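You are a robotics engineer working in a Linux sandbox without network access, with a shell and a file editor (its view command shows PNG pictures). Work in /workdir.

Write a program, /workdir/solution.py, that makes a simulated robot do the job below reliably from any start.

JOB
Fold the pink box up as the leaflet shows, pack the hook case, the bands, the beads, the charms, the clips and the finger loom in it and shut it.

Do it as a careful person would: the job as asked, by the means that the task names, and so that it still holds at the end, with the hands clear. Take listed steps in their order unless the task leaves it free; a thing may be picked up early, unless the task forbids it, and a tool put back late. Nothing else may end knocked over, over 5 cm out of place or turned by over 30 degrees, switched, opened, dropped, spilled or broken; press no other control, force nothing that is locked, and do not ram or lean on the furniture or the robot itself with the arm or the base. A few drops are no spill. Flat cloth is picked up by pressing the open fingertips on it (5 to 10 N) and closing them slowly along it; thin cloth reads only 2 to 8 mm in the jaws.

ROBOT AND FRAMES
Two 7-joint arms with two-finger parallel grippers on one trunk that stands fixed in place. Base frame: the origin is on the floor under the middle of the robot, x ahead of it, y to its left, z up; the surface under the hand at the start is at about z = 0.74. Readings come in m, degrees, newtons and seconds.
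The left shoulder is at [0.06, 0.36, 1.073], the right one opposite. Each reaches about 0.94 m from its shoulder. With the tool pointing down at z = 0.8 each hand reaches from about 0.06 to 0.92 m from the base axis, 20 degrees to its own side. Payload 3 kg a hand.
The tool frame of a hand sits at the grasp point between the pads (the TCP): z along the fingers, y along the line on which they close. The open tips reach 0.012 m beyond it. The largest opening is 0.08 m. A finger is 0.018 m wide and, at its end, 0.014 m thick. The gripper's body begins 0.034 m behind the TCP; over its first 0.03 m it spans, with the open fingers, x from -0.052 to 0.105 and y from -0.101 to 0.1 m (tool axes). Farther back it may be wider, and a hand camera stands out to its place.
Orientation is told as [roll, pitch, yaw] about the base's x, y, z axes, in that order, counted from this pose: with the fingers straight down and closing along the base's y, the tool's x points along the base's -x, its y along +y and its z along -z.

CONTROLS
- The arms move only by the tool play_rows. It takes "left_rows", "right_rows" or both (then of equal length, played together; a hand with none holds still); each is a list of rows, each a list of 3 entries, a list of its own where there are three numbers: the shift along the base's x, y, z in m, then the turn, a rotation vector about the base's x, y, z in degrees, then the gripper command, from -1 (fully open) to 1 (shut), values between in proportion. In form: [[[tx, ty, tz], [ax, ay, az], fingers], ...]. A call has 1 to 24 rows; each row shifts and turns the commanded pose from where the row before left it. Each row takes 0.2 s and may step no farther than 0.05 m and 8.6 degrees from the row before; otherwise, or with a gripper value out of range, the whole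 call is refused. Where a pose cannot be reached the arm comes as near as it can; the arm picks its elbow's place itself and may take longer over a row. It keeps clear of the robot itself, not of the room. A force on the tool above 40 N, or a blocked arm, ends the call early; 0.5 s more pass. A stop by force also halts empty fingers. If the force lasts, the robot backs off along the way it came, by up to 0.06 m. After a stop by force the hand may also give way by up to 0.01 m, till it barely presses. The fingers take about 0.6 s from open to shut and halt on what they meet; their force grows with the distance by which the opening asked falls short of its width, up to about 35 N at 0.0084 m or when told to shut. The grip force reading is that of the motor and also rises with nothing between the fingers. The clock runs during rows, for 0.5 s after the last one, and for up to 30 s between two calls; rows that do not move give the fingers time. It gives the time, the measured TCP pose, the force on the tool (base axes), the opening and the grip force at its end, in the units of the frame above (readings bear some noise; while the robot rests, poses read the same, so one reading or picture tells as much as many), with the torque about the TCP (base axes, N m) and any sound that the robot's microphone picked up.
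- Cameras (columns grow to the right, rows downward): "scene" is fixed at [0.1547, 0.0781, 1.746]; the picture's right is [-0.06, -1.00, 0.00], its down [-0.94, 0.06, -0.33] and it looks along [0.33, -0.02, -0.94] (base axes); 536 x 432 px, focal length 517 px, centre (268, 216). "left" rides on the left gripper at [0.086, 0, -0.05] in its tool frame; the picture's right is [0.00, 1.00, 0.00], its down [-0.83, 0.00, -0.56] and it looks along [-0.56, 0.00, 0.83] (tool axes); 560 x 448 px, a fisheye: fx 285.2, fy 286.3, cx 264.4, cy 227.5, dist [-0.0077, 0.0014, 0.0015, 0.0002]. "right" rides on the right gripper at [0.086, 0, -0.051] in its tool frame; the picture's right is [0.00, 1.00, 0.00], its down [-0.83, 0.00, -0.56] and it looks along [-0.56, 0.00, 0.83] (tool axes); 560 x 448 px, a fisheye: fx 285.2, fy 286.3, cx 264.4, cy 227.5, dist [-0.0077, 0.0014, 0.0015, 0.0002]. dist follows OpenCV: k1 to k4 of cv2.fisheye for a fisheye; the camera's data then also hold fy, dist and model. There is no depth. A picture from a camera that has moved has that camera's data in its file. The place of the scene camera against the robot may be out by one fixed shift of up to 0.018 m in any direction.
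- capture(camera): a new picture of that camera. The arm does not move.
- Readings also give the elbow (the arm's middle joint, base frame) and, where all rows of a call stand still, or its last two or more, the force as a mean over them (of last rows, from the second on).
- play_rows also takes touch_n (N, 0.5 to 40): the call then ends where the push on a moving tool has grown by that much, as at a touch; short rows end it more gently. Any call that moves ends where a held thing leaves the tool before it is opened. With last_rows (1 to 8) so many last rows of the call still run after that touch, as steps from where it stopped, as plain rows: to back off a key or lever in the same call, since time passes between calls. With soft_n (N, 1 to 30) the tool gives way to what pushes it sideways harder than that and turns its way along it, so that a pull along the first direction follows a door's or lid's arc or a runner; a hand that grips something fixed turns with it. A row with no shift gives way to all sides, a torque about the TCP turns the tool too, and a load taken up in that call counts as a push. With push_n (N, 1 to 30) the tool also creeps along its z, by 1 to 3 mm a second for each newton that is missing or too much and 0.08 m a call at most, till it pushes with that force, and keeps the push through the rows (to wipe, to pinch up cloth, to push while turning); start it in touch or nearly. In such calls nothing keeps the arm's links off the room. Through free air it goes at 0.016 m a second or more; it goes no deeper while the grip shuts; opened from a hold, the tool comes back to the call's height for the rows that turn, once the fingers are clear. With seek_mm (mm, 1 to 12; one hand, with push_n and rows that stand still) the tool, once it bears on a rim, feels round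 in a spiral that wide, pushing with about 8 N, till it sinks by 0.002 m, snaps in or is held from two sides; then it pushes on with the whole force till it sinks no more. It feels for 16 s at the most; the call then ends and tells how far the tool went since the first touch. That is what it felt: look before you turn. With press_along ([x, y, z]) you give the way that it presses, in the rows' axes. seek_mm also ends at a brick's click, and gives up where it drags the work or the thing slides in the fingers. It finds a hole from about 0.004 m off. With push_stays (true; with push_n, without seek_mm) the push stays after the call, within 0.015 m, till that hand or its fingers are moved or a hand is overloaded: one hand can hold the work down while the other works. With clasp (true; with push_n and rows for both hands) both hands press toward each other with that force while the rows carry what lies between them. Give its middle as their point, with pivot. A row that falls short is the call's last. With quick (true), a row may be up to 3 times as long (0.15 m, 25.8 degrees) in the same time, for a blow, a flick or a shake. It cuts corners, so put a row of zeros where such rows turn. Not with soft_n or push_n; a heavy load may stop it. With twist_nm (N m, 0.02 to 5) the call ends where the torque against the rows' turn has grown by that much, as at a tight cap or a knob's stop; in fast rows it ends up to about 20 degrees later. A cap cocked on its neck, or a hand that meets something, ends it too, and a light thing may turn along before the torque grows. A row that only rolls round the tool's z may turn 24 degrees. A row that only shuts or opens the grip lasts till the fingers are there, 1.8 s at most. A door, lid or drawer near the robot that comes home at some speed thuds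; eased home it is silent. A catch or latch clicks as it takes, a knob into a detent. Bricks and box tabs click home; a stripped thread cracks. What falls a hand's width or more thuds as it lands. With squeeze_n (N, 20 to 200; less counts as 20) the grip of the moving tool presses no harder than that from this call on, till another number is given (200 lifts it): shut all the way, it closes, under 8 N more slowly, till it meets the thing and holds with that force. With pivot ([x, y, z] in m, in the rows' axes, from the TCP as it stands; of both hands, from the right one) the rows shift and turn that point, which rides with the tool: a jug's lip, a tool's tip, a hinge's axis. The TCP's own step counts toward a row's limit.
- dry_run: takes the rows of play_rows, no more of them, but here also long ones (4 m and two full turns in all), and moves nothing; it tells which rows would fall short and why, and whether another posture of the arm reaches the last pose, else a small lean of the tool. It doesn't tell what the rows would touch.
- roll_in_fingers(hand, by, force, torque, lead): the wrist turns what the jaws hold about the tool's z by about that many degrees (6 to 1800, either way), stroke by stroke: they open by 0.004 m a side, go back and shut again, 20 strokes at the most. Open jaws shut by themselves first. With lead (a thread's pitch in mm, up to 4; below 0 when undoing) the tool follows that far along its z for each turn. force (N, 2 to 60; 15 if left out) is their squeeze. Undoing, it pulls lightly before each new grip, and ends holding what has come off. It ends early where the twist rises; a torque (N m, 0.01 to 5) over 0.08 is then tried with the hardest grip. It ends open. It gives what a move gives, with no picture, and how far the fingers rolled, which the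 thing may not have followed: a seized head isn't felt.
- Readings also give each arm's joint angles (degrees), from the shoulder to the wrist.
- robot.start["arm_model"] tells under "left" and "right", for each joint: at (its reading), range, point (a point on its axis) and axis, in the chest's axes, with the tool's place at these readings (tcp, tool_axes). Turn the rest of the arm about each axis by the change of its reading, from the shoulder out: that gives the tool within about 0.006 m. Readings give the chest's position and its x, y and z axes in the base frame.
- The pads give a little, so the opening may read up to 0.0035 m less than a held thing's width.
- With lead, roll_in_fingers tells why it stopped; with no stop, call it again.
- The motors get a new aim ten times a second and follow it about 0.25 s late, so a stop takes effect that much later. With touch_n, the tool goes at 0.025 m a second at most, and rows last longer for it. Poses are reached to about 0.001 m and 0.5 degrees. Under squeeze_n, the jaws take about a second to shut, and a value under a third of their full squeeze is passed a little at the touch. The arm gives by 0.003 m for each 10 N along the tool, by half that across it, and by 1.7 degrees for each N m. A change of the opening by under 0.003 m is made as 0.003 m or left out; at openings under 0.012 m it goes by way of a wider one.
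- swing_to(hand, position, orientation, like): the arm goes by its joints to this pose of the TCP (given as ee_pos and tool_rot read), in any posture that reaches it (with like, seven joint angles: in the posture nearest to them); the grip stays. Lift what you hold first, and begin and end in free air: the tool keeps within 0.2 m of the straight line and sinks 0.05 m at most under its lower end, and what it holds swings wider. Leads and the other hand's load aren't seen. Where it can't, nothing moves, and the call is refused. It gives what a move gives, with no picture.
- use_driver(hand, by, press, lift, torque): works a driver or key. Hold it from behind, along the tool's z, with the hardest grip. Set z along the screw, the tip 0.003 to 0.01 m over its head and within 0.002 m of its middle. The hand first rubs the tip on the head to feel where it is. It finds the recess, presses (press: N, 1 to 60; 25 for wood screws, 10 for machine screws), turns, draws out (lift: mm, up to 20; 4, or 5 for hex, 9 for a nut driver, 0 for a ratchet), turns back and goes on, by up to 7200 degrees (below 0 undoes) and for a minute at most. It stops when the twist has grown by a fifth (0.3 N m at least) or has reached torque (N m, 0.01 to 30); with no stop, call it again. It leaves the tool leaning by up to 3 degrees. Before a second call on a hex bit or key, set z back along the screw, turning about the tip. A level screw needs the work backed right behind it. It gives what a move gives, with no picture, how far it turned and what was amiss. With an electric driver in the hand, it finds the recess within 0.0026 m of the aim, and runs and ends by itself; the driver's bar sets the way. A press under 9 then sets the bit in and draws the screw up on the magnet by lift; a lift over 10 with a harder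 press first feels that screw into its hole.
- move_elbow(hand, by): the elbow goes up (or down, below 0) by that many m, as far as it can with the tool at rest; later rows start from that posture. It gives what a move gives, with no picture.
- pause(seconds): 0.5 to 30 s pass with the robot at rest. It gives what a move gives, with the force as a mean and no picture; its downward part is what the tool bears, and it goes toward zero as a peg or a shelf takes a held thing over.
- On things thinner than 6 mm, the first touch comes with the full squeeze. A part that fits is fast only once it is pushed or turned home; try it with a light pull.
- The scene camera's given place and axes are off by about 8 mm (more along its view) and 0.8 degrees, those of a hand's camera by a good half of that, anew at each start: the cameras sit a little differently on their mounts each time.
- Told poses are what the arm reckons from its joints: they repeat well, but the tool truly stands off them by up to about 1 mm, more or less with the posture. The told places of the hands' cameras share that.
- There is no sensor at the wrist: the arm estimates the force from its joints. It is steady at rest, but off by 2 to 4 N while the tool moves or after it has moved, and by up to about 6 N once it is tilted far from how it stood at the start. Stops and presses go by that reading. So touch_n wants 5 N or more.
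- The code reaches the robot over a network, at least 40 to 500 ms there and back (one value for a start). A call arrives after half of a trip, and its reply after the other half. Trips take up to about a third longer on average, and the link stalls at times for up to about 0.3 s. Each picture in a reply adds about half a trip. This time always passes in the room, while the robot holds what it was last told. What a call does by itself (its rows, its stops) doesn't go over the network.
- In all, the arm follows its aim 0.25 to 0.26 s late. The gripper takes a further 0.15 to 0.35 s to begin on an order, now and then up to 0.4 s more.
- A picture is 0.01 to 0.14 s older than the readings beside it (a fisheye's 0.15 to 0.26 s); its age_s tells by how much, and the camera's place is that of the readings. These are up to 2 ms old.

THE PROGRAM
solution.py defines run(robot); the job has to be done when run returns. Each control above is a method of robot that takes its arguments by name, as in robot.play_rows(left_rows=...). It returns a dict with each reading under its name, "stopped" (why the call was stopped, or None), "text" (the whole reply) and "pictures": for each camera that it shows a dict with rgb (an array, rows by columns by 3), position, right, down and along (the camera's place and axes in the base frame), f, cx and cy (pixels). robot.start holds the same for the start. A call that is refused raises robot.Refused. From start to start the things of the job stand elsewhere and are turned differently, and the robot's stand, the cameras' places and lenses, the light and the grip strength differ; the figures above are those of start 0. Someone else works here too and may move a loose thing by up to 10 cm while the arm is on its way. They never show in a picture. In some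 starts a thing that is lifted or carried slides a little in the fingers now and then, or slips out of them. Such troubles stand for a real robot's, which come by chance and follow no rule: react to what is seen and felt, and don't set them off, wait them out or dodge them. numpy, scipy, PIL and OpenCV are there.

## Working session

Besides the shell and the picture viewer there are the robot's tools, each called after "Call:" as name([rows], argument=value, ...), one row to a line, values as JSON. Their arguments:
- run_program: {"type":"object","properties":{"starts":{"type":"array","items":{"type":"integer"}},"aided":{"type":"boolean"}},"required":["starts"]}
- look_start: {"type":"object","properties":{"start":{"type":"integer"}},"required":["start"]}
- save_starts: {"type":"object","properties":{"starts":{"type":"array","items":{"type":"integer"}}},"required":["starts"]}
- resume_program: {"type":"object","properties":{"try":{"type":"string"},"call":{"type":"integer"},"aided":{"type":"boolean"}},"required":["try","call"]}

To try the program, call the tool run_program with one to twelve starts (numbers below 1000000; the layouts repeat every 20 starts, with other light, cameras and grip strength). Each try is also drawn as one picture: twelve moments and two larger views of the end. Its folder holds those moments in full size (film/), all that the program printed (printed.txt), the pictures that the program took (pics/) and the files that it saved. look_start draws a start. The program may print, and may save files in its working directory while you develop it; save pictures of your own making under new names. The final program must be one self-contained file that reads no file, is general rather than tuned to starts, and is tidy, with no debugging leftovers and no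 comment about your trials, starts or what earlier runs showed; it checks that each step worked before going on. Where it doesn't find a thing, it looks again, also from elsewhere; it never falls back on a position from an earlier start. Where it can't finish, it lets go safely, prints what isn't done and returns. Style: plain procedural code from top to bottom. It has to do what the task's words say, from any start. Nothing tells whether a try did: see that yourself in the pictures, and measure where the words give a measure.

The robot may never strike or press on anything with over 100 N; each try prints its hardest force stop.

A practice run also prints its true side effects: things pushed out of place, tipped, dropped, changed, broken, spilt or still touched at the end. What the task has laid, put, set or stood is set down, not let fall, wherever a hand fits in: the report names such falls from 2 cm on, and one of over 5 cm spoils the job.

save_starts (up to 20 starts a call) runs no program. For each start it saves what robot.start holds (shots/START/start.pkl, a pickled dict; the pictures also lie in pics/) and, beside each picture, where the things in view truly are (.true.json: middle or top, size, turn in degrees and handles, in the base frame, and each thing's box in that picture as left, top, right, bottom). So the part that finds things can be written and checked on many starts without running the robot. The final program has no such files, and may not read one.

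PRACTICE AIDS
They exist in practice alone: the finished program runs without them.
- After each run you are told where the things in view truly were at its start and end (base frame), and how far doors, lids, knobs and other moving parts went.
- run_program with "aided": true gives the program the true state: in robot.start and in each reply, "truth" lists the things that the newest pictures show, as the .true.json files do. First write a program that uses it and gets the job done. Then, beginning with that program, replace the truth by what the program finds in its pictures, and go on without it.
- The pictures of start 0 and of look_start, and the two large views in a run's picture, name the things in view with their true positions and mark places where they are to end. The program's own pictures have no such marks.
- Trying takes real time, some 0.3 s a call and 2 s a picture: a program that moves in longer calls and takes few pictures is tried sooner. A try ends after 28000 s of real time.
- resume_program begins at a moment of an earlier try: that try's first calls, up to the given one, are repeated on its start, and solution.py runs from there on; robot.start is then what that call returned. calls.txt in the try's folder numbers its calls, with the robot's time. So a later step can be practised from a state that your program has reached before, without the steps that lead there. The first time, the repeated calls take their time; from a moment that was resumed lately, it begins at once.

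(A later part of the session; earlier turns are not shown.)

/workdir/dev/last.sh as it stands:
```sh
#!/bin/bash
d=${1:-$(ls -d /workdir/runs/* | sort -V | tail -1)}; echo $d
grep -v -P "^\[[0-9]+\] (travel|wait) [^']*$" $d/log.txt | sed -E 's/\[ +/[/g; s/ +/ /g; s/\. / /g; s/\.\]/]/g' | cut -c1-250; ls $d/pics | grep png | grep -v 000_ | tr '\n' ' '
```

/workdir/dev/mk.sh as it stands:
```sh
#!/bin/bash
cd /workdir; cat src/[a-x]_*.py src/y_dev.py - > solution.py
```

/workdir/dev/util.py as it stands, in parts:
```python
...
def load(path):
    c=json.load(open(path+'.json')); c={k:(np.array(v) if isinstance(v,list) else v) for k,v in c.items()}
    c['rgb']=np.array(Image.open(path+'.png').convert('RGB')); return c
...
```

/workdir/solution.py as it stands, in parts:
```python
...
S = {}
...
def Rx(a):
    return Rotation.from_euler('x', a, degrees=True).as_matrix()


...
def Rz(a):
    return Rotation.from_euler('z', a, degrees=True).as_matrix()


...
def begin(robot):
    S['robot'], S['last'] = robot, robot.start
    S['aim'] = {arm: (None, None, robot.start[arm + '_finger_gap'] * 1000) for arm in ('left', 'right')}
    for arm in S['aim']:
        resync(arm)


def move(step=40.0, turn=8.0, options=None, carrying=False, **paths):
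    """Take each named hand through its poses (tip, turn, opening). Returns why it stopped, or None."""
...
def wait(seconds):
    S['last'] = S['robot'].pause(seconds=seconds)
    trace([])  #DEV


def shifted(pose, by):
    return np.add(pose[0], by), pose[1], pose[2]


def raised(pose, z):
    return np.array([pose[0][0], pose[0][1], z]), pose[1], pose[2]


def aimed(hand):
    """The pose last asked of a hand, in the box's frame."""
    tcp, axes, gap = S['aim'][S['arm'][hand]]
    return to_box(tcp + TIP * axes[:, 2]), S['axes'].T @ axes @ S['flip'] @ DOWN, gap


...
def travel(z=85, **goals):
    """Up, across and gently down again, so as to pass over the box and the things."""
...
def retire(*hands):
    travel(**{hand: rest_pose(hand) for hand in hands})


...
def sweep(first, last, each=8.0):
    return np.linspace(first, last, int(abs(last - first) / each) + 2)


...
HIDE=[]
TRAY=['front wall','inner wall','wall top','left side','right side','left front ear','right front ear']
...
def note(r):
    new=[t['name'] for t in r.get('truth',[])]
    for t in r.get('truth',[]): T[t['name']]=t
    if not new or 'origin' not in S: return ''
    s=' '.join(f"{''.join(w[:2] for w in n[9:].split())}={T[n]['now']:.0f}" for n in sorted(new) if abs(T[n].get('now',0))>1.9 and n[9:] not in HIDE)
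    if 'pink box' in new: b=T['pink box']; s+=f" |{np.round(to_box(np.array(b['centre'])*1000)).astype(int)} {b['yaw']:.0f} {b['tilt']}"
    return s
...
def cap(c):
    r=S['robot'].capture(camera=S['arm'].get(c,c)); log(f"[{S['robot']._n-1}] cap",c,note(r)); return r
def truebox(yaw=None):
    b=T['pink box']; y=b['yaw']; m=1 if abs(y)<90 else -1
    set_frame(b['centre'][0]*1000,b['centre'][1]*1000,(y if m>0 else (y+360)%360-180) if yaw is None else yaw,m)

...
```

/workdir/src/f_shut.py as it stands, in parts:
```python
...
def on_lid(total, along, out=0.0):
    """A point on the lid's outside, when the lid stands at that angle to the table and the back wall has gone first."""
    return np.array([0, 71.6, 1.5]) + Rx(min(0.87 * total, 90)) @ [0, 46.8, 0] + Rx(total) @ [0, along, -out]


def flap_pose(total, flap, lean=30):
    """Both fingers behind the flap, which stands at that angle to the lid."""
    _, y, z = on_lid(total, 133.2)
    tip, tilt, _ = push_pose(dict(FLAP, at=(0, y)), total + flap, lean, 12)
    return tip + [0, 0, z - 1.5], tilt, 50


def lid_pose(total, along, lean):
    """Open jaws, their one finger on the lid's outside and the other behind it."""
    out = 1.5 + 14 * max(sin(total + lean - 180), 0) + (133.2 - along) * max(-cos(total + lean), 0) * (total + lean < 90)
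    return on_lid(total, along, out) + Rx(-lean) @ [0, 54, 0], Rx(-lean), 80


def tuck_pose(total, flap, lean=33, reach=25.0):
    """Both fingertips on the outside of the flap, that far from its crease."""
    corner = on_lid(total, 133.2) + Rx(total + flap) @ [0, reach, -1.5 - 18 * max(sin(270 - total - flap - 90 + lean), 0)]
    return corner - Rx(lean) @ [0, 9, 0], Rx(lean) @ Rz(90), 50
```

```bash
cd /workdir; cat >> src/f_shut.py <<'E'


def straddle_pose(total, x=0.0):
    """Open jaws, one finger behind the back wall and the other on top of the lid."""
    back, hinge, along = np.array([x, 74.5, 42.0]), on_lid(total, 0, 1.5) + [x, 0, 0], Rx(total)[:, 1]
    ahead = (back - hinge) @ along
    top = hinge + along * (ahead + np.sqrt(ahead ** 2 + 80 ** 2 - (back - hinge) @ (back - hinge)))
    return (back + top) / 2, Rx(-np.degrees(np.arcsin((top - back)[2] / 80))), 80
E
dev/mk.sh <<'E'
def run(robot):
    HIDE.extend(TRAY+['left back ear','right back ear','left lid wing','right lid wing'])
    begin(robot); note(robot.start); truebox()
    for a in ('left','right'): S['aim'][a]=S['aim'][a][:2]+(0,)
    p=(np.array([0,-73,58.]),Rx(35)@Rz(90),60)
    travel(front=p)
    move(step=3,front=[raised(p,42)])
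    travel(lid=shifted(flap_pose(0,40),[0,12,0]))
    move(step=5,lid=[flap_pose(0,45),flap_pose(2,62)])
    move(step=14,lid=[flap_pose(t,62) for t in sweep(2,108)])
    wait(2)
    move(step=14,lid=[flap_pose(t,np.interp(t,[45,105],[45,60])) for t in sweep(108,40)])
    first=lid_pose(35,122,40)
    move(step=20,lid=[shifted(aimed('lid'),[0,25,0]),shifted(first,[0,25,25]),first])
    move(step=14,lid=[lid_pose(t,122,38) for t in sweep(35,117)])
    move(step=10,lid=[lid_pose(120,88,40),lid_pose(134,88,45)])
    cap('scene')
    away=shifted(aimed('front'),[0,-10,20])
    pre=shifted(tuck_pose(154,45,40),[0,-22,8])
    move(step=14,front=[away,shifted(away,[0,-55,5]),pre,tuck_pose(154,45,40)],lid=[lid_pose(134,88,45),straddle_pose(142),straddle_pose(154),straddle_pose(154)])
    cap('front')
    for t,f in ((154,60),(155,75),(156,90),(157,104),(159,108),(161,108),(164,107)):
        if move(step=4,front=[tuck_pose(t,f,40,20)],lid=[straddle_pose(t+1)]): break
    cap('front')
    move(step=4,lid=[straddle_pose(168)])
    move(step=4,front=[shifted(aimed('front'),[0,-16,5]),shifted(aimed('front'),[0,-60,15])])
    cap('front')
    move(step=4,lid=[straddle_pose(t) for t in (172,177,182)])
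    cap('front'); wait(3)
    move(step=3,lid=[shifted(aimed('lid'),[0,4,20])])
    cap('front')
    retire('lid','front'); cap('scene'); wait(20); cap('scene')
E
python3 - <<'E'
import sys; sys.path.insert(0,'/workdir'); import os; os.chdir('/tmp')
from solution import *
for t in (140,154,165,180): p=straddle_pose(t); print(t,p[0],np.degrees(np.arcsin(p[1][2,1])))
for t,f in ((154,45),(154,60),(156,90),(159,108),(164,107)):
    p=tuck_pose(t,f,40,20); print(t,f,p[0],'low corner',p[0]+Rx(40)@[0,-9,0],'tip',on_lid(t,133.2)+Rx(t+f)@[0,38.4,-1.5])
E
```

```text
140 [ 0.  45.3 69.4] -43.197328378417275
154 [ 0.  39.9 62.1] -30.223030918754592
165 [ 0.  36.9 55.6] -19.901008959729555
180 [ 0.  34.7 45.9] -5.5952274355278675
154 45 [  0.  -76.5 101.9] low corner [  0.  -83.4  96.1] tip [  0.  -84.9  95.6]
154 60 [  0.  -73.5  92.5] low corner [  0.  -80.4  86.7] tip [  0.  -80.8  86.5]
156 90 [  0.  -66.5  79. ] low corner [  0.  -73.4  73.2] tip [  0.  -67.1  68. ]
159 108 [  0.  -62.2  70.4] low corner [  0.  -69.1  64.6] tip [  0.  -56.3  57.8]
164 107 [  0.  -64.5  59.2] low corner [  0.  -71.4  53.4] tip [  0.  -57.3  46.6]
```

Call:
resume_program(try="059_start0", call=238, aided=true)

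```text
start 0: the program ran to its end; ended at 635 s after 36 calls; force stops 0; side effects: none; picture: runs/061_start0/film.png
truly, at the start (base frame, m): pink box middle [0.547, -0.035, 0.741], turned -3.0 degrees; hook case middle [0.468, -0.328, 0.748], turned 177.0 degrees; pink box inside top [0.547, -0.034, 0.743], turned -3.0 degrees; bands middle [0.43, 0.358, 0.75], turned -51.0 degrees; beads middle [0.73, 0.337, 0.75], turned 147.0 degrees; charms middle [0.5, 0.336, 0.75], turned 171.0 degrees; clips middle [0.497, -0.255, 0.748], turned -115.0 degrees; finger loom middle [0.58, -0.271, 0.751], turned -18.0 degrees; pink box wall top middle [0.54, -0.157, 0.741], turned to -0.0 degrees (shut 90.0, open 0.0); pink box inner wall middle [0.538, -0.184, 0.741], turned to 0.0 degrees (shut 90.0, open 0.0); pink box front wall middle [0.541, -0.13, 0.741], turned to -0.0 degrees (shut 90.0, open 0.0); pink box lid flap middle [0.563, 0.235, 0.741], turned to 0.0 degrees (shut 90.0, open 0.0); pink box left front ear middle [0.436, -0.126, 0.741], turned to -0.0 degrees (shut 90.0, open 0.0); pink box right front ear middle [0.646, -0.139, 0.741], turned to -0.0 degrees (shut 90.0, open 0.0); pink box lid middle [0.558, 0.15, 0.741], turned to 0.0 degrees (shut 90.0, open 0.0); pink box left side middle [0.442, -0.029, 0.741], turned to -0.0 degrees (shut 90.0, open 0.0)
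truly, at the end (base frame, m): pink box middle [0.547, -0.11, 0.741], turned -3.0 degrees; hook case middle [0.558, -0.058, 0.751], turned 177.0 degrees; pink box inside top [0.547, -0.108, 0.743], turned -3.0 degrees; bands middle [0.498, -0.142, 0.753], turned -48.0 degrees; beads middle [0.547, -0.142, 0.753], turned 150.0 degrees; charms middle [0.596, -0.147, 0.753], turned 168.0 degrees; clips middle [0.509, -0.09, 0.751], turned -80.0 degrees; finger loom middle [0.585, -0.091, 0.754], turned -3.0 degrees; pink box wall top middle [0.544, -0.179, 0.789], turned to 87.6 degrees (shut 90.0, open 0.0); pink box front wall middle [0.543, -0.182, 0.765], turned to 89.4 degrees (shut 90.0, open 0.0); pink box inner wall middle [0.544, -0.175, 0.766], turned to 91.5 degrees (shut 90.0, open 0.0); pink box right front ear middle [0.596, -0.181, 0.765], turned to 89.6 degrees (shut 90.0, open 0.0); pink box left side middle [0.465, -0.106, 0.765], turned to 89.1 degrees (shut 90.0, open 0.0); pink box right side middle [0.629, -0.114, 0.765], turned to 89.1 degrees (shut 90.0, open 0.0); pink box lid flap middle [0.55, -0.053, 0.921], turned to 32.7 degrees (shut 90.0, open 0.0); pink box lid middle [0.552, -0.025, 0.843], turned to 51.5 degrees (shut 90.0, open 0.0)
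truly, parts that move: pink box wall top turns from 90 (shut) to 0 (open) degrees: -0 at the start, -0 to 87.6 on the way, 87.6 at the end; pink box inner wall turns from 90 (shut) to 0 (open) degrees: 0 at the start, 0 to 91.5 on the way, 91.5 at the end; pink box front wall turns from 90 (shut) to 0 (open) degrees: -0 at the start, -0 to 89.5 on the way, 89.4 at the end; pink box lid flap turns from 90 (shut) to 0 (open) degrees: 0 at the start, 0 to 87.9 on the way, 32.7 at the end; pink box left front ear turns from 90 (shut) to 0 (open) degrees: -0 at the start, -0 to -0 on the way, -0 at the end; pink box right front ear turns from 90 (shut) to 0 (open) degrees: -0 at the start, -0 to 89.7 on the way, 89.6 at the end; pink box lid turns from 90 (shut) to 0 (open) degrees: 0 at the start, 0 to 87.1 on the way, 51.5 at the end; pink box left side turns from 90 (shut) to 0 (open) degrees: -0 at the start, -0 to 89.1 on the way, 89.1 at the end
```

```bash
cd /workdir; dev/last.sh | tail -26
```

```text
[8] l[1 13.4 183.2] F[0 2 0] g50 li=18 lifl=50 |[0 1 1] -3 0
[10] l[0.7 223.6 136.2] F[1 0 0] g50 li=6 lifl=44 |[1 1 1] -3 0
[11] l[0.7 253.9 59.8] F[0 1 1] g80 li=6 lifl=44 |[1 1 1] -3 0
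[12] l[0.3 61.1 124.8] F[1 2 0] g80 li=26 lifl=44 |[1 1 2] -3 0
[13] l[0.6 50.4 74.3] F[2 3 3] g80 bawa=91 li=43 |[1 1 2] -3 0
[14] cap scene bawa=91 li=43 |[1 1 2] -3 0
[15] f[-0.1 -81.1 99.5] F[2 -5 -1] g50 l[0.6 40.7 63 ] F[1 3 1] g80 bawa=91 li=60 lifl=60 |[-1 -7 1] -3 0
[16] cap front bawa=91 li=60 lifl=60 |[-1 -7 1] -3 0
[17] f[0.3 -73.5 92.2] F[1 -5 0] g50 l[0.7 39.7 62.3] F[-1 2 0] g80 bawa=91 li=62 lifl=66 |[-1 -4 1] -3 0
[18] f[0.5 -70 84.2] F[2 -5 2] g50 l[0.7 39.3 61.3] F[0 3 -1] g80 bawa=87 li=69 lifl=64 |[0 0 1] -3 0
[19] f[0.9 -66.6 79 ] F[1 -5 1] g50 l[1.1 39.7 61 ] F[0 4 0] g80 bawa=87 li=71 lifl=78 |[1 0 1] -3 0
[20] f[0.9 -63.1 75.2] F[2 -7 3] g50 l[1.3 40.2 60.1] F[1 5 1] g80 bawa=86 li=74 lifl=88 |[0 0 1] -3 0
[21] f[0.8 -63.3 71 ] F[1 -10 4] g50 l[0.9 40.2 58.9] F[-1 7 0] g80 bawa=86 li=78 lifl=83 |[0 1 1] -3 0
[22] f[1.1 -64.3 68.9] F[1 -8 8] g50 l[1.1 39.8 57.9] F[1 8 -1] g80 bawa=86 li=78 lifl=82 |[0 1 1] -3 0
[23] f[0.9 -66.1 65.7] F[-3 -12 17] g50 l[1.3 39.6 58 ] F[-1 8 2] g80 bawa=86 li=78 lifl=80 |[0 1 1] -3 0
[24] cap front bawa=86 li=78 lifl=80 |[0 1 1] -3 0
[25] l[1.6 39.7 59.3] F[-5 16 11] g79 bawa=86 li=78 lifl=80 |[0 1 1] -3 0
[26] f[0.1 -124.1 72.9] F[0 -1 -2] g50 bawa=90 li=77 lifl=45 |[0 1 1] -3 0
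[27] cap front bawa=90 li=77 lifl=45 |[0 1 1] -3 0
[28] l[1.1 33.6 49.9] F[-1 3 9] g80 bawa=90 li=87 lifl=19 |[0 0 1] -3 0
[29] cap front bawa=90 li=87 lifl=19 |[0 0 1] -3 0
[31] l[-0.2 38.7 65.6] F[0 0 -2] g80 bawa=87 li=80 lifl=32 |[0 0 1] -3 0
[32] cap front bawa=87 li=80 lifl=32 |[0 0 1] -3 0
[34] cap scene li=52 lifl=33 |[0 0 1] -3 0
[36] cap scene li=52 lifl=33 |[0 0 1] -3 0
290_scene.png 305_scene.png 307_right.png 315_right.png 318_right.png 320_right.png 323_right.png 326_scene.png 328_scene.png 
```

```bash
cd /workdir; python3 - <<'E'
import re
s=open('src/f_shut.py').read()
a=s.index('def tuck_pose'); b=s.index('def straddle_pose')
s=s[:a]+'''def tuck_pose(total, flap, lean=30, reach=30.0):
    """Both fingertips on the outside of the flap, that far from its crease."""
    out = 1.5 + (38.4 - reach) * np.tan(np.radians(max(270 - lean - total - flap, 0)))
    corner = on_lid(total, 133.2) + [0, 3.3, 0] + Rx(total + flap) @ [0, reach, -out]
    return corner - Rx(lean) @ [0, 9, 0], Rx(lean) @ Rz(90), 50


'''+s[b:]
open('src/f_shut.py','w').write(s)
E
cat > /tmp/a.py <<'E'
def run(robot):
    HIDE.extend(TRAY+['left back ear','right back ear','left lid wing','right lid wing'])
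    begin(robot); note(robot.start); truebox()
    for a in ('left','right'): S['aim'][a]=S['aim'][a][:2]+(0,)
    p=(np.array([0,-73,58.]),Rx(35)@Rz(90),60)
    travel(front=p)
    move(step=3,front=[raised(p,42)])
    travel(lid=shifted(flap_pose(0,40),[0,12,0]))
    move(step=5,lid=[flap_pose(0,45),flap_pose(2,62)])
    move(step=14,lid=[flap_pose(t,62) for t in sweep(2,108)])
    wait(2)
    move(step=14,lid=[flap_pose(t,np.interp(t,[45,105],[45,60])) for t in sweep(108,40)])
    first=lid_pose(35,122,40)
    move(step=20,lid=[shifted(aimed('lid'),[0,25,0]),shifted(first,[0,25,25]),first])
    move(step=14,lid=[lid_pose(t,122,38) for t in sweep(35,117)])
    move(step=10,lid=[lid_pose(120,88,40),lid_pose(134,88,45)])
    away=shifted(aimed('front'),[0,-10,20])
    pre=shifted(tuck_pose(150,45),[0,-25,5])
    move(step=14,front=[away,shifted(away,[0,-55,5]),pre,tuck_pose(150,45)],lid=[lid_pose(134,88,45),straddle_pose(142),straddle_pose(150),straddle_pose(150)])
    cap('front')
    for t,f in ((150,58),(151,72),(153,86),(155,96),(158,98),(161,98),(162,98)):
        if move(step=4,front=[tuck_pose(t,f)],lid=[straddle_pose(t-1)]): break
    cap('front')
    move(step=3,lid=[straddle_pose(165)])
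    move(step=3,lid=[straddle_pose(167)])
    move(step=4,front=[shifted(aimed('front'),[0,-16,5]),shifted(aimed('front'),[0,-60,15])])
    cap('front')
    move(step=4,lid=[straddle_pose(t) for t in (172,177,182)])
    cap('front'); wait(3)
    move(step=3,lid=[shifted(aimed('lid'),[0,4,20])])
    cap('front')
    retire('lid','front'); cap('scene'); wait(20); cap('scene')
E
dev/mk.sh < /tmp/a.py
```

```text
(no output)
```

Call:
resume_program(try="059_start0", call=238, aided=true)

```text
start 0: the program ran to its end; ended at 635 s after 36 calls; force stops 0; side effects: none; picture: runs/062_start0/film.png
truly, at the start (base frame, m): pink box middle [0.547, -0.035, 0.741], turned -3.0 degrees; hook case middle [0.468, -0.328, 0.748], turned 177.0 degrees; pink box inside top [0.547, -0.034, 0.743], turned -3.0 degrees; bands middle [0.43, 0.358, 0.75], turned -51.0 degrees; beads middle [0.73, 0.337, 0.75], turned 147.0 degrees; charms middle [0.5, 0.336, 0.75], turned 171.0 degrees; clips middle [0.497, -0.255, 0.748], turned -115.0 degrees; finger loom middle [0.58, -0.271, 0.751], turned -18.0 degrees; pink box wall top middle [0.54, -0.157, 0.741], turned to -0.0 degrees (shut 90.0, open 0.0); pink box inner wall middle [0.538, -0.184, 0.741], turned to 0.0 degrees (shut 90.0, open 0.0); pink box front wall middle [0.541, -0.13, 0.741], turned to -0.0 degrees (shut 90.0, open 0.0); pink box lid flap middle [0.563, 0.235, 0.741], turned to 0.0 degrees (shut 90.0, open 0.0); pink box left front ear middle [0.436, -0.126, 0.741], turned to -0.0 degrees (shut 90.0, open 0.0); pink box right front ear middle [0.646, -0.139, 0.741], turned to -0.0 degrees (shut 90.0, open 0.0); pink box lid middle [0.558, 0.15, 0.741], turned to 0.0 degrees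 (shut 90.0, open 0.0); pink box left side middle [0.442, -0.029, 0.741], turned to -0.0 degrees (shut 90.0, open 0.0)
truly, at the end (base frame, m): pink box middle [0.547, -0.112, 0.741], turned -3.0 degrees; hook case middle [0.557, -0.06, 0.751], turned 177.0 degrees; pink box inside top [0.547, -0.111, 0.743], turned -3.0 degrees; bands middle [0.498, -0.144, 0.753], turned -48.0 degrees; beads middle [0.546, -0.145, 0.753], turned 150.0 degrees; charms middle [0.596, -0.15, 0.753], turned 168.0 degrees; clips middle [0.509, -0.093, 0.751], turned -80.0 degrees; finger loom middle [0.585, -0.094, 0.754], turned -3.0 degrees; pink box wall top middle [0.543, -0.181, 0.789], turned to 87.6 degrees (shut 90.0, open 0.0); pink box front wall middle [0.543, -0.184, 0.765], turned to 89.4 degrees (shut 90.0, open 0.0); pink box inner wall middle [0.543, -0.177, 0.766], turned to 91.5 degrees (shut 90.0, open 0.0); pink box lid flap middle [0.544, -0.173, 0.766], turned to 85.7 degrees (shut 90.0, open 0.0); pink box right front ear middle [0.596, -0.183, 0.765], turned to 89.6 degrees (shut 90.0, open 0.0); pink box lid middle [0.547, -0.105, 0.787], turned to 94.0 degrees (shut 90.0, open 0.0); pink box left side middle [0.465, -0.108, 0.765], turned to 89.4 degrees (shut 90.0, open 0.0); pink box left lid wing middle [0.471, -0.104, 0.769], turned to 91.6 degrees (shut 90.0, open 0.0)
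truly, parts that move: pink box wall top turns from 90 (shut) to 0 (open) degrees: -0 at the start, -0 to 87.6 on the way, 87.6 at the end; pink box inner wall turns from 90 (shut) to 0 (open) degrees: 0 at the start, 0 to 91.5 on the way, 91.5 at the end; pink box front wall turns from 90 (shut) to 0 (open) degrees: -0 at the start, -0 to 89.5 on the way, 89.4 at the end; pink box lid flap turns from 90 (shut) to 0 (open) degrees: 0 at the start, 0 to 100.7 on the way, 85.7 at the end; pink box left front ear turns from 90 (shut) to 0 (open) degrees: -0 at the start, -0 to -0 on the way, -0 at the end; pink box right front ear turns from 90 (shut) to 0 (open) degrees: -0 at the start, -0 to 89.7 on the way, 89.6 at the end; pink box lid turns from 90 (shut) to 0 (open) degrees: 0 at the start, 0 to 94 on the way, 94 at the end; pink box left side turns from 90 (shut) to 0 (open) degrees: -0 at the start, -0 to 89.4 on the way, 89.4 at the end
```

```bash
cd /workdir; dev/last.sh | tail -24
```

```text
[11] l[0.7 253.9 59.8] F[0 1 1] g80 li=6 lifl=44 |[1 1 1] -3 0
[12] l[0.3 61.1 124.8] F[1 2 0] g80 li=26 lifl=44 |[1 1 2] -3 0
[13] l[0.6 50.4 74.3] F[2 3 3] g80 bawa=91 li=43 |[1 1 2] -3 0
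[14] f[0.8 -79.5 112.1] F[3 -4 -1] g50 l[1.2 41.9 65.1] F[1 1 2] g80 bawa=90 li=56 lifl=55 |[-1 -8 1] -3 0
[15] cap front bawa=91 li=56 lifl=54 |[-1 -8 1] -3 0
[16] f[1.2 -78 102.2] F[1 -2 1] g50 l[1.2 41.7 65 ] F[0 1 0] g80 bawa=90 li=58 lifl=62 |[-1 -7 1] -3 0
[17] f[1.1 -74.3 90.5] F[2 -5 3] g50 l[0.9 41.7 64.7] F[1 1 -1] g80 bawa=90 li=63 lifl=62 |[-1 2 1] -3 0
[18] f[1 -68.8 79.1] F[1 -4 3] g50 l[1.6 40.9 63.7] F[0 3 -1] g80 bawa=90 li=65 lifl=84 |[0 2 1] -3 0
[19] f[1.2 -65 71.7] F[2 -6 1] g50 l[1.2 40 62.6] F[0 4 -1] g80 bawa=90 li=65 lifl=98 |[-1 2 1] -3 0
[20] f[1 -65.3 64.4] F[2 -5 -1] g50 l[1.2 39 61.7] F[0 4 0] g80 bawa=90 li=67 lifl=101 |[-1 2 1] -3 0
[21] f[1 -66.4 57.3] F[2 -4 0] g50 l[1.4 38.6 59.6] F[1 3 0] g80 bawa=90 li=70 lifl=100 |[0 2 1] -3 0
[22] f[0.9 -66.7 55.6] F[3 -4 0] g50 l[1.3 38.1 58.5] F[0 4 1] g80 bawa=90 li=71 lifl=100 |[0 2 1] -3 0
[23] cap front bawa=90 li=71 lifl=100 |[0 2 1] -3 0
[24] l[1.5 37.8 55.8] F[1 4 1] g80 bawa=89 li=76 lifl=96 |[-1 2 1] -3 0
[25] l[1.9 37.4 54.9] F[0 3 0] g80 bawa=89 li=78 lifl=95 |[0 2 2] -3 0
[26] f[0.7 -126.7 69.3] F[2 -1 -2] g50 bawa=86 li=81 lifl=92 |[-1 -2 1] -3 0
[27] cap front bawa=86 li=81 lifl=92 |[-1 -2 1] -3 0
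[28] l[1.2 34.7 45.8] F[1 1 2] g80 bawa=88 li=93 |[0 -2 1] -3 0
[29] cap front bawa=88 li=94 |[0 -2 1] -3 0
[31] l[1 38.2 65.6] F[0 0 -2] g80 bawa=87 li=94 lifl=86 |[0 -2 1] -3 0
[32] cap front bawa=87 li=94 lifl=86 |[0 -2 1] -3 0
[34] cap scene li=94 lifl=86 |[0 -2 1] -3 0
[36] cap scene li=94 lifl=86 |[0 -2 1] -3 0
290_scene.png 306_right.png 314_right.png 319_right.png 321_right.png 324_right.png 326_scene.png 328_scene.png 
```

View /workdir/runs/062_start0/film.png

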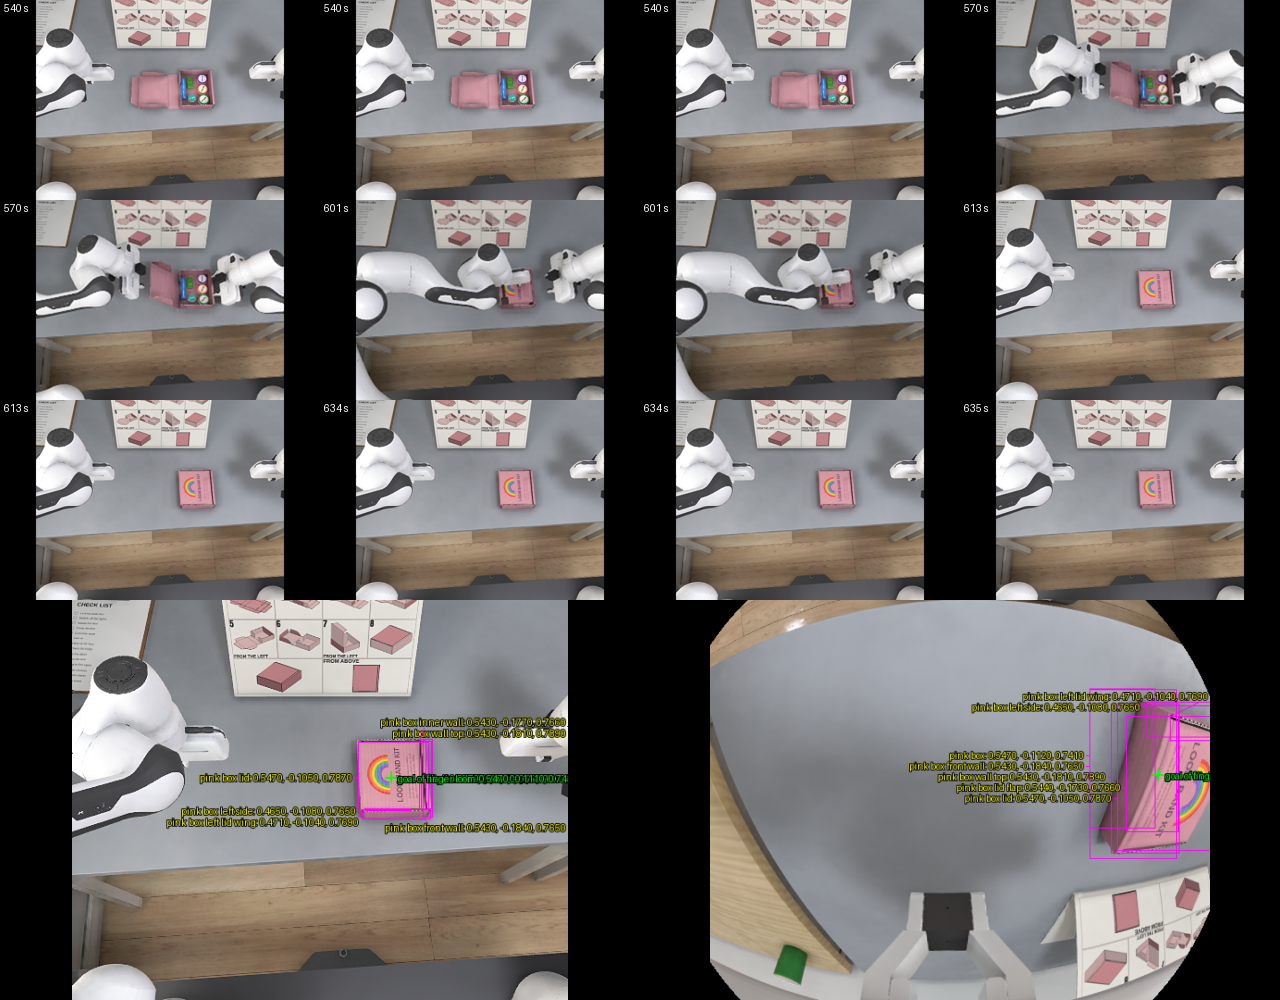

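```bash
cd /workdir; cat dev/util.py; cat dev/sheet.py | head -30; python3 - <<'E'
import json,pickle,numpy as np
for s in range(20):
    T={}
    for c in ('scene','left','right'):
        for t in json.load(open(f'shots/{s}/pics/000_{c}.true.json'))['things']: T[t['name']]=t
    b=T['pink box']; st=pickle.load(open(f'shots/{s}/start.pkl','rb')); p=st['pictures']['scene']
    it=' '.join(f"{n[:2]}({T[n]['centre'][0]*1000:.0f},{T[n]['centre'][1]*1000:.0f})" for n in ('hook case','clips','finger loom','bands','beads','charms') if n in T)
    print(s,f"box({b['centre'][0]*1000:.0f},{b['centre'][1]*1000:.0f},{b['yaw']:.0f})",it,'cam',np.round(p['position'],2),round(p['f']))
E
```

```text
import numpy as np, json, cv2
from PIL import Image
def load(path):
    c=json.load(open(path+'.json')); c={k:(np.array(v) if isinstance(v,list) else v) for k,v in c.items()}
    c['rgb']=np.array(Image.open(path+'.png').convert('RGB')); return c
def project(c,P):
    d=np.asarray(P,float)-c['position']
    x,y,z=d@c['right'],d@c['down'],d@c['along']
    if c.get('model')=='fisheye':
        r=np.hypot(x,y)+1e-12; th=np.arctan2(r,z); k=c['dist']
        td=th*(1+k[0]*th**2+k[1]*th**4+k[2]*th**6+k[3]*th**8)
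        return np.stack([c['f']*td*x/r+c['cx'],c['fy']*td*y/r+c['cy']],-1)
    return np.stack([c['f']*x/z+c['cx'],c['f']*y/z+c['cy']],-1)
def rectify(c,o,yaw,xr,yr,res,z):
    a=np.radians(yaw); ex=np.array([np.cos(a),np.sin(a),0]); ey=np.array([-np.sin(a),np.cos(a),0])
    X,Y=np.meshgrid(np.arange(xr[1],xr[0],-res),np.arange(yr[1],yr[0],-res),indexing='ij')
    P=np.array([o[0],o[1],z])+X[...,None]*ex+Y[...,None]*ey
    uv=project(c,P).astype(np.float32)
    return cv2.remap(c['rgb'],uv[...,0],uv[...,1],cv2.INTER_CUBIC)
import pickle, numpy as np, json
from PIL import Image, ImageDraw
for cam in ['scene','left','right']:
  for part in range(2):
    W,H=(536,432) if cam=='scene' else (560,448)
    im=Image.new('RGB',(W*4,H*3))
    for i in range(10):
        k=part*10+i
        s=pickle.load(open(f'shots/{k}/start.pkl','rb'))
        p=Image.fromarray(s['pictures'][cam]['rgb'])
        ImageDraw.Draw(p).text((5,5),str(k),fill=(255,255,0))
        im.paste(p,((i%4)*W,(i//4)*H))
    im.save(f'view/sheet_{cam}{part}.png')
for k in range(20):
    s=pickle.load(open(f'shots/{k}/start.pkl','rb'))
    T={}
    for cam in ['scene','left','right']:
        for t in json.load(open(f'shots/{k}/pics/000_{cam}.true.json'))['things']: T[t['name']]=t
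    print(k, s['left_ee_pos'], s['right_ee_pos'], s['pictures']['scene']['position'], s['pictures']['scene']['f'], s['pictures']['scene']['rgb'].shape, s['pictures']['left']['f'], s['chest position'])
    for n,t in T.items():
        if 'size' in t: print('    ',n,t.get('centre',t.get('top')),t['size'],t['yaw'])
0 box(547,-35,-3) ho(468,-328) cl(497,-255) fi(580,-271) ba(430,358) be(730,337) ch(500,336) cam [0.15 0.08 1.75] 517
1 box(514,48,20) ho(696,-258) cl(545,-273) fi(578,-182) ba(698,399) be(507,392) ch(427,419) cam [ 0.39 -0.62  1.45] 564
2 box(435,-28,5) ho(502,-383) cl(367,-353) fi(435,-312) ba(314,225) be(484,330) ch(604,226) cam [ 0.21 -0.02  1.76] 544
3 box(563,233,-165) ho(688,-105) cl(432,-197) fi(428,15) ba(489,464) be(410,478) ch(456,547) cam [ 0.32 -0.56  1.32] 438
4 box(613,-43,1) ho(611,-378) cl(519,-261) fi(516,-342) ba(606,394) be(710,258) ch(503,260) cam [0.15 0.65 1.38] 499
5 box(622,-101,-1) ho(565,-417) cl(435,-313) fi(573,-319) ba(429,265) be(542,288) ch(757,229) cam [ 0.08 -0.99  1.63] 594
6 box(369,67,-16) ho(540,-113) cl(434,-182) fi(352,-252) ba(581,491) be(382,446) ch(458,495) cam [0.09 0.05 1.76] 431
7 box(417,-30,-7) ho(510,-269) cl(280,-238) fi(356,-253) ba(278,280) be(457,384) ch(366,335) cam [ 0.07 -0.57  1.41] 493
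8 box(604,-26,-16) ho(732,-243) cl(494,-248) fi(421,-82) ba(444,82) be(495,386) ch(553,284) cam [0.2  0.69 1.44] 513
9 box(469,52,2) ho(499,-255) cl(311,-136) fi(425,-198) ba(357,463) be(456,556) ch(464,417) cam [0.35 0.47 1.79] 363
10 box(379,131,-22) ho(408,-239) cl(629,-169) fi(570,-72) ba(507,479) be(299,435) ch(383,415) cam [0.15 0.81 1.38] 458
11 box(469,62,3) ho(543,-232) cl(537,-327) fi(454,-431) ba(449,450) be(518,435) ch(607,283) cam [0.14 0.76 1.98] 592
12 box(508,4,-17) ho(713,-298) cl(599,-288) fi(506,-229) ba(755,349) be(466,424) ch(544,371) cam [-0.03  0.63  1.36] 581
13 box(454,3,-6) ho(366,-398) cl(546,-229) fi(451,-350) ba(482,340) be(611,271) ch(682,299) cam [0.26 0.17 1.76] 409
14 box(577,83,19) ho(632,-212) cl(474,-137) fi(469,-195) ba(569,451) be(682,341) ch(509,514) cam [ 0.24 -0.51  1.45] 557
15 box(394,63,-6) ho(468,-212) cl(291,-231) fi(401,-372) ba(603,307) be(294,354) ch(260,234) cam [0.18 0.65 1.45] 445
16 box(405,-16,18) ho(463,-296) cl(541,-209) fi(371,-287) ba(323,355) be(513,381) ch(395,431) cam [0.01 0.69 1.41] 484
17 box(506,-51,1) ho(416,-245) cl(627,-274) fi(441,-333) ba(405,287) be(635,332) ch(473,391) cam [-0.12 -1.25  1.78] 594
18 box(440,-77,-156) ho(342,-243) cl(266,-317) fi(348,-395) ba(305,217) be(414,266) ch(549,272) cam [ 0.07 -0.1   1.72] 507
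19 box(390,61,26) ho(449,-225) cl(292,-154) fi(314,-269) ba(353,449) be(537,490) ch(525,392) cam [0.12 0.84 1.38] 493
```

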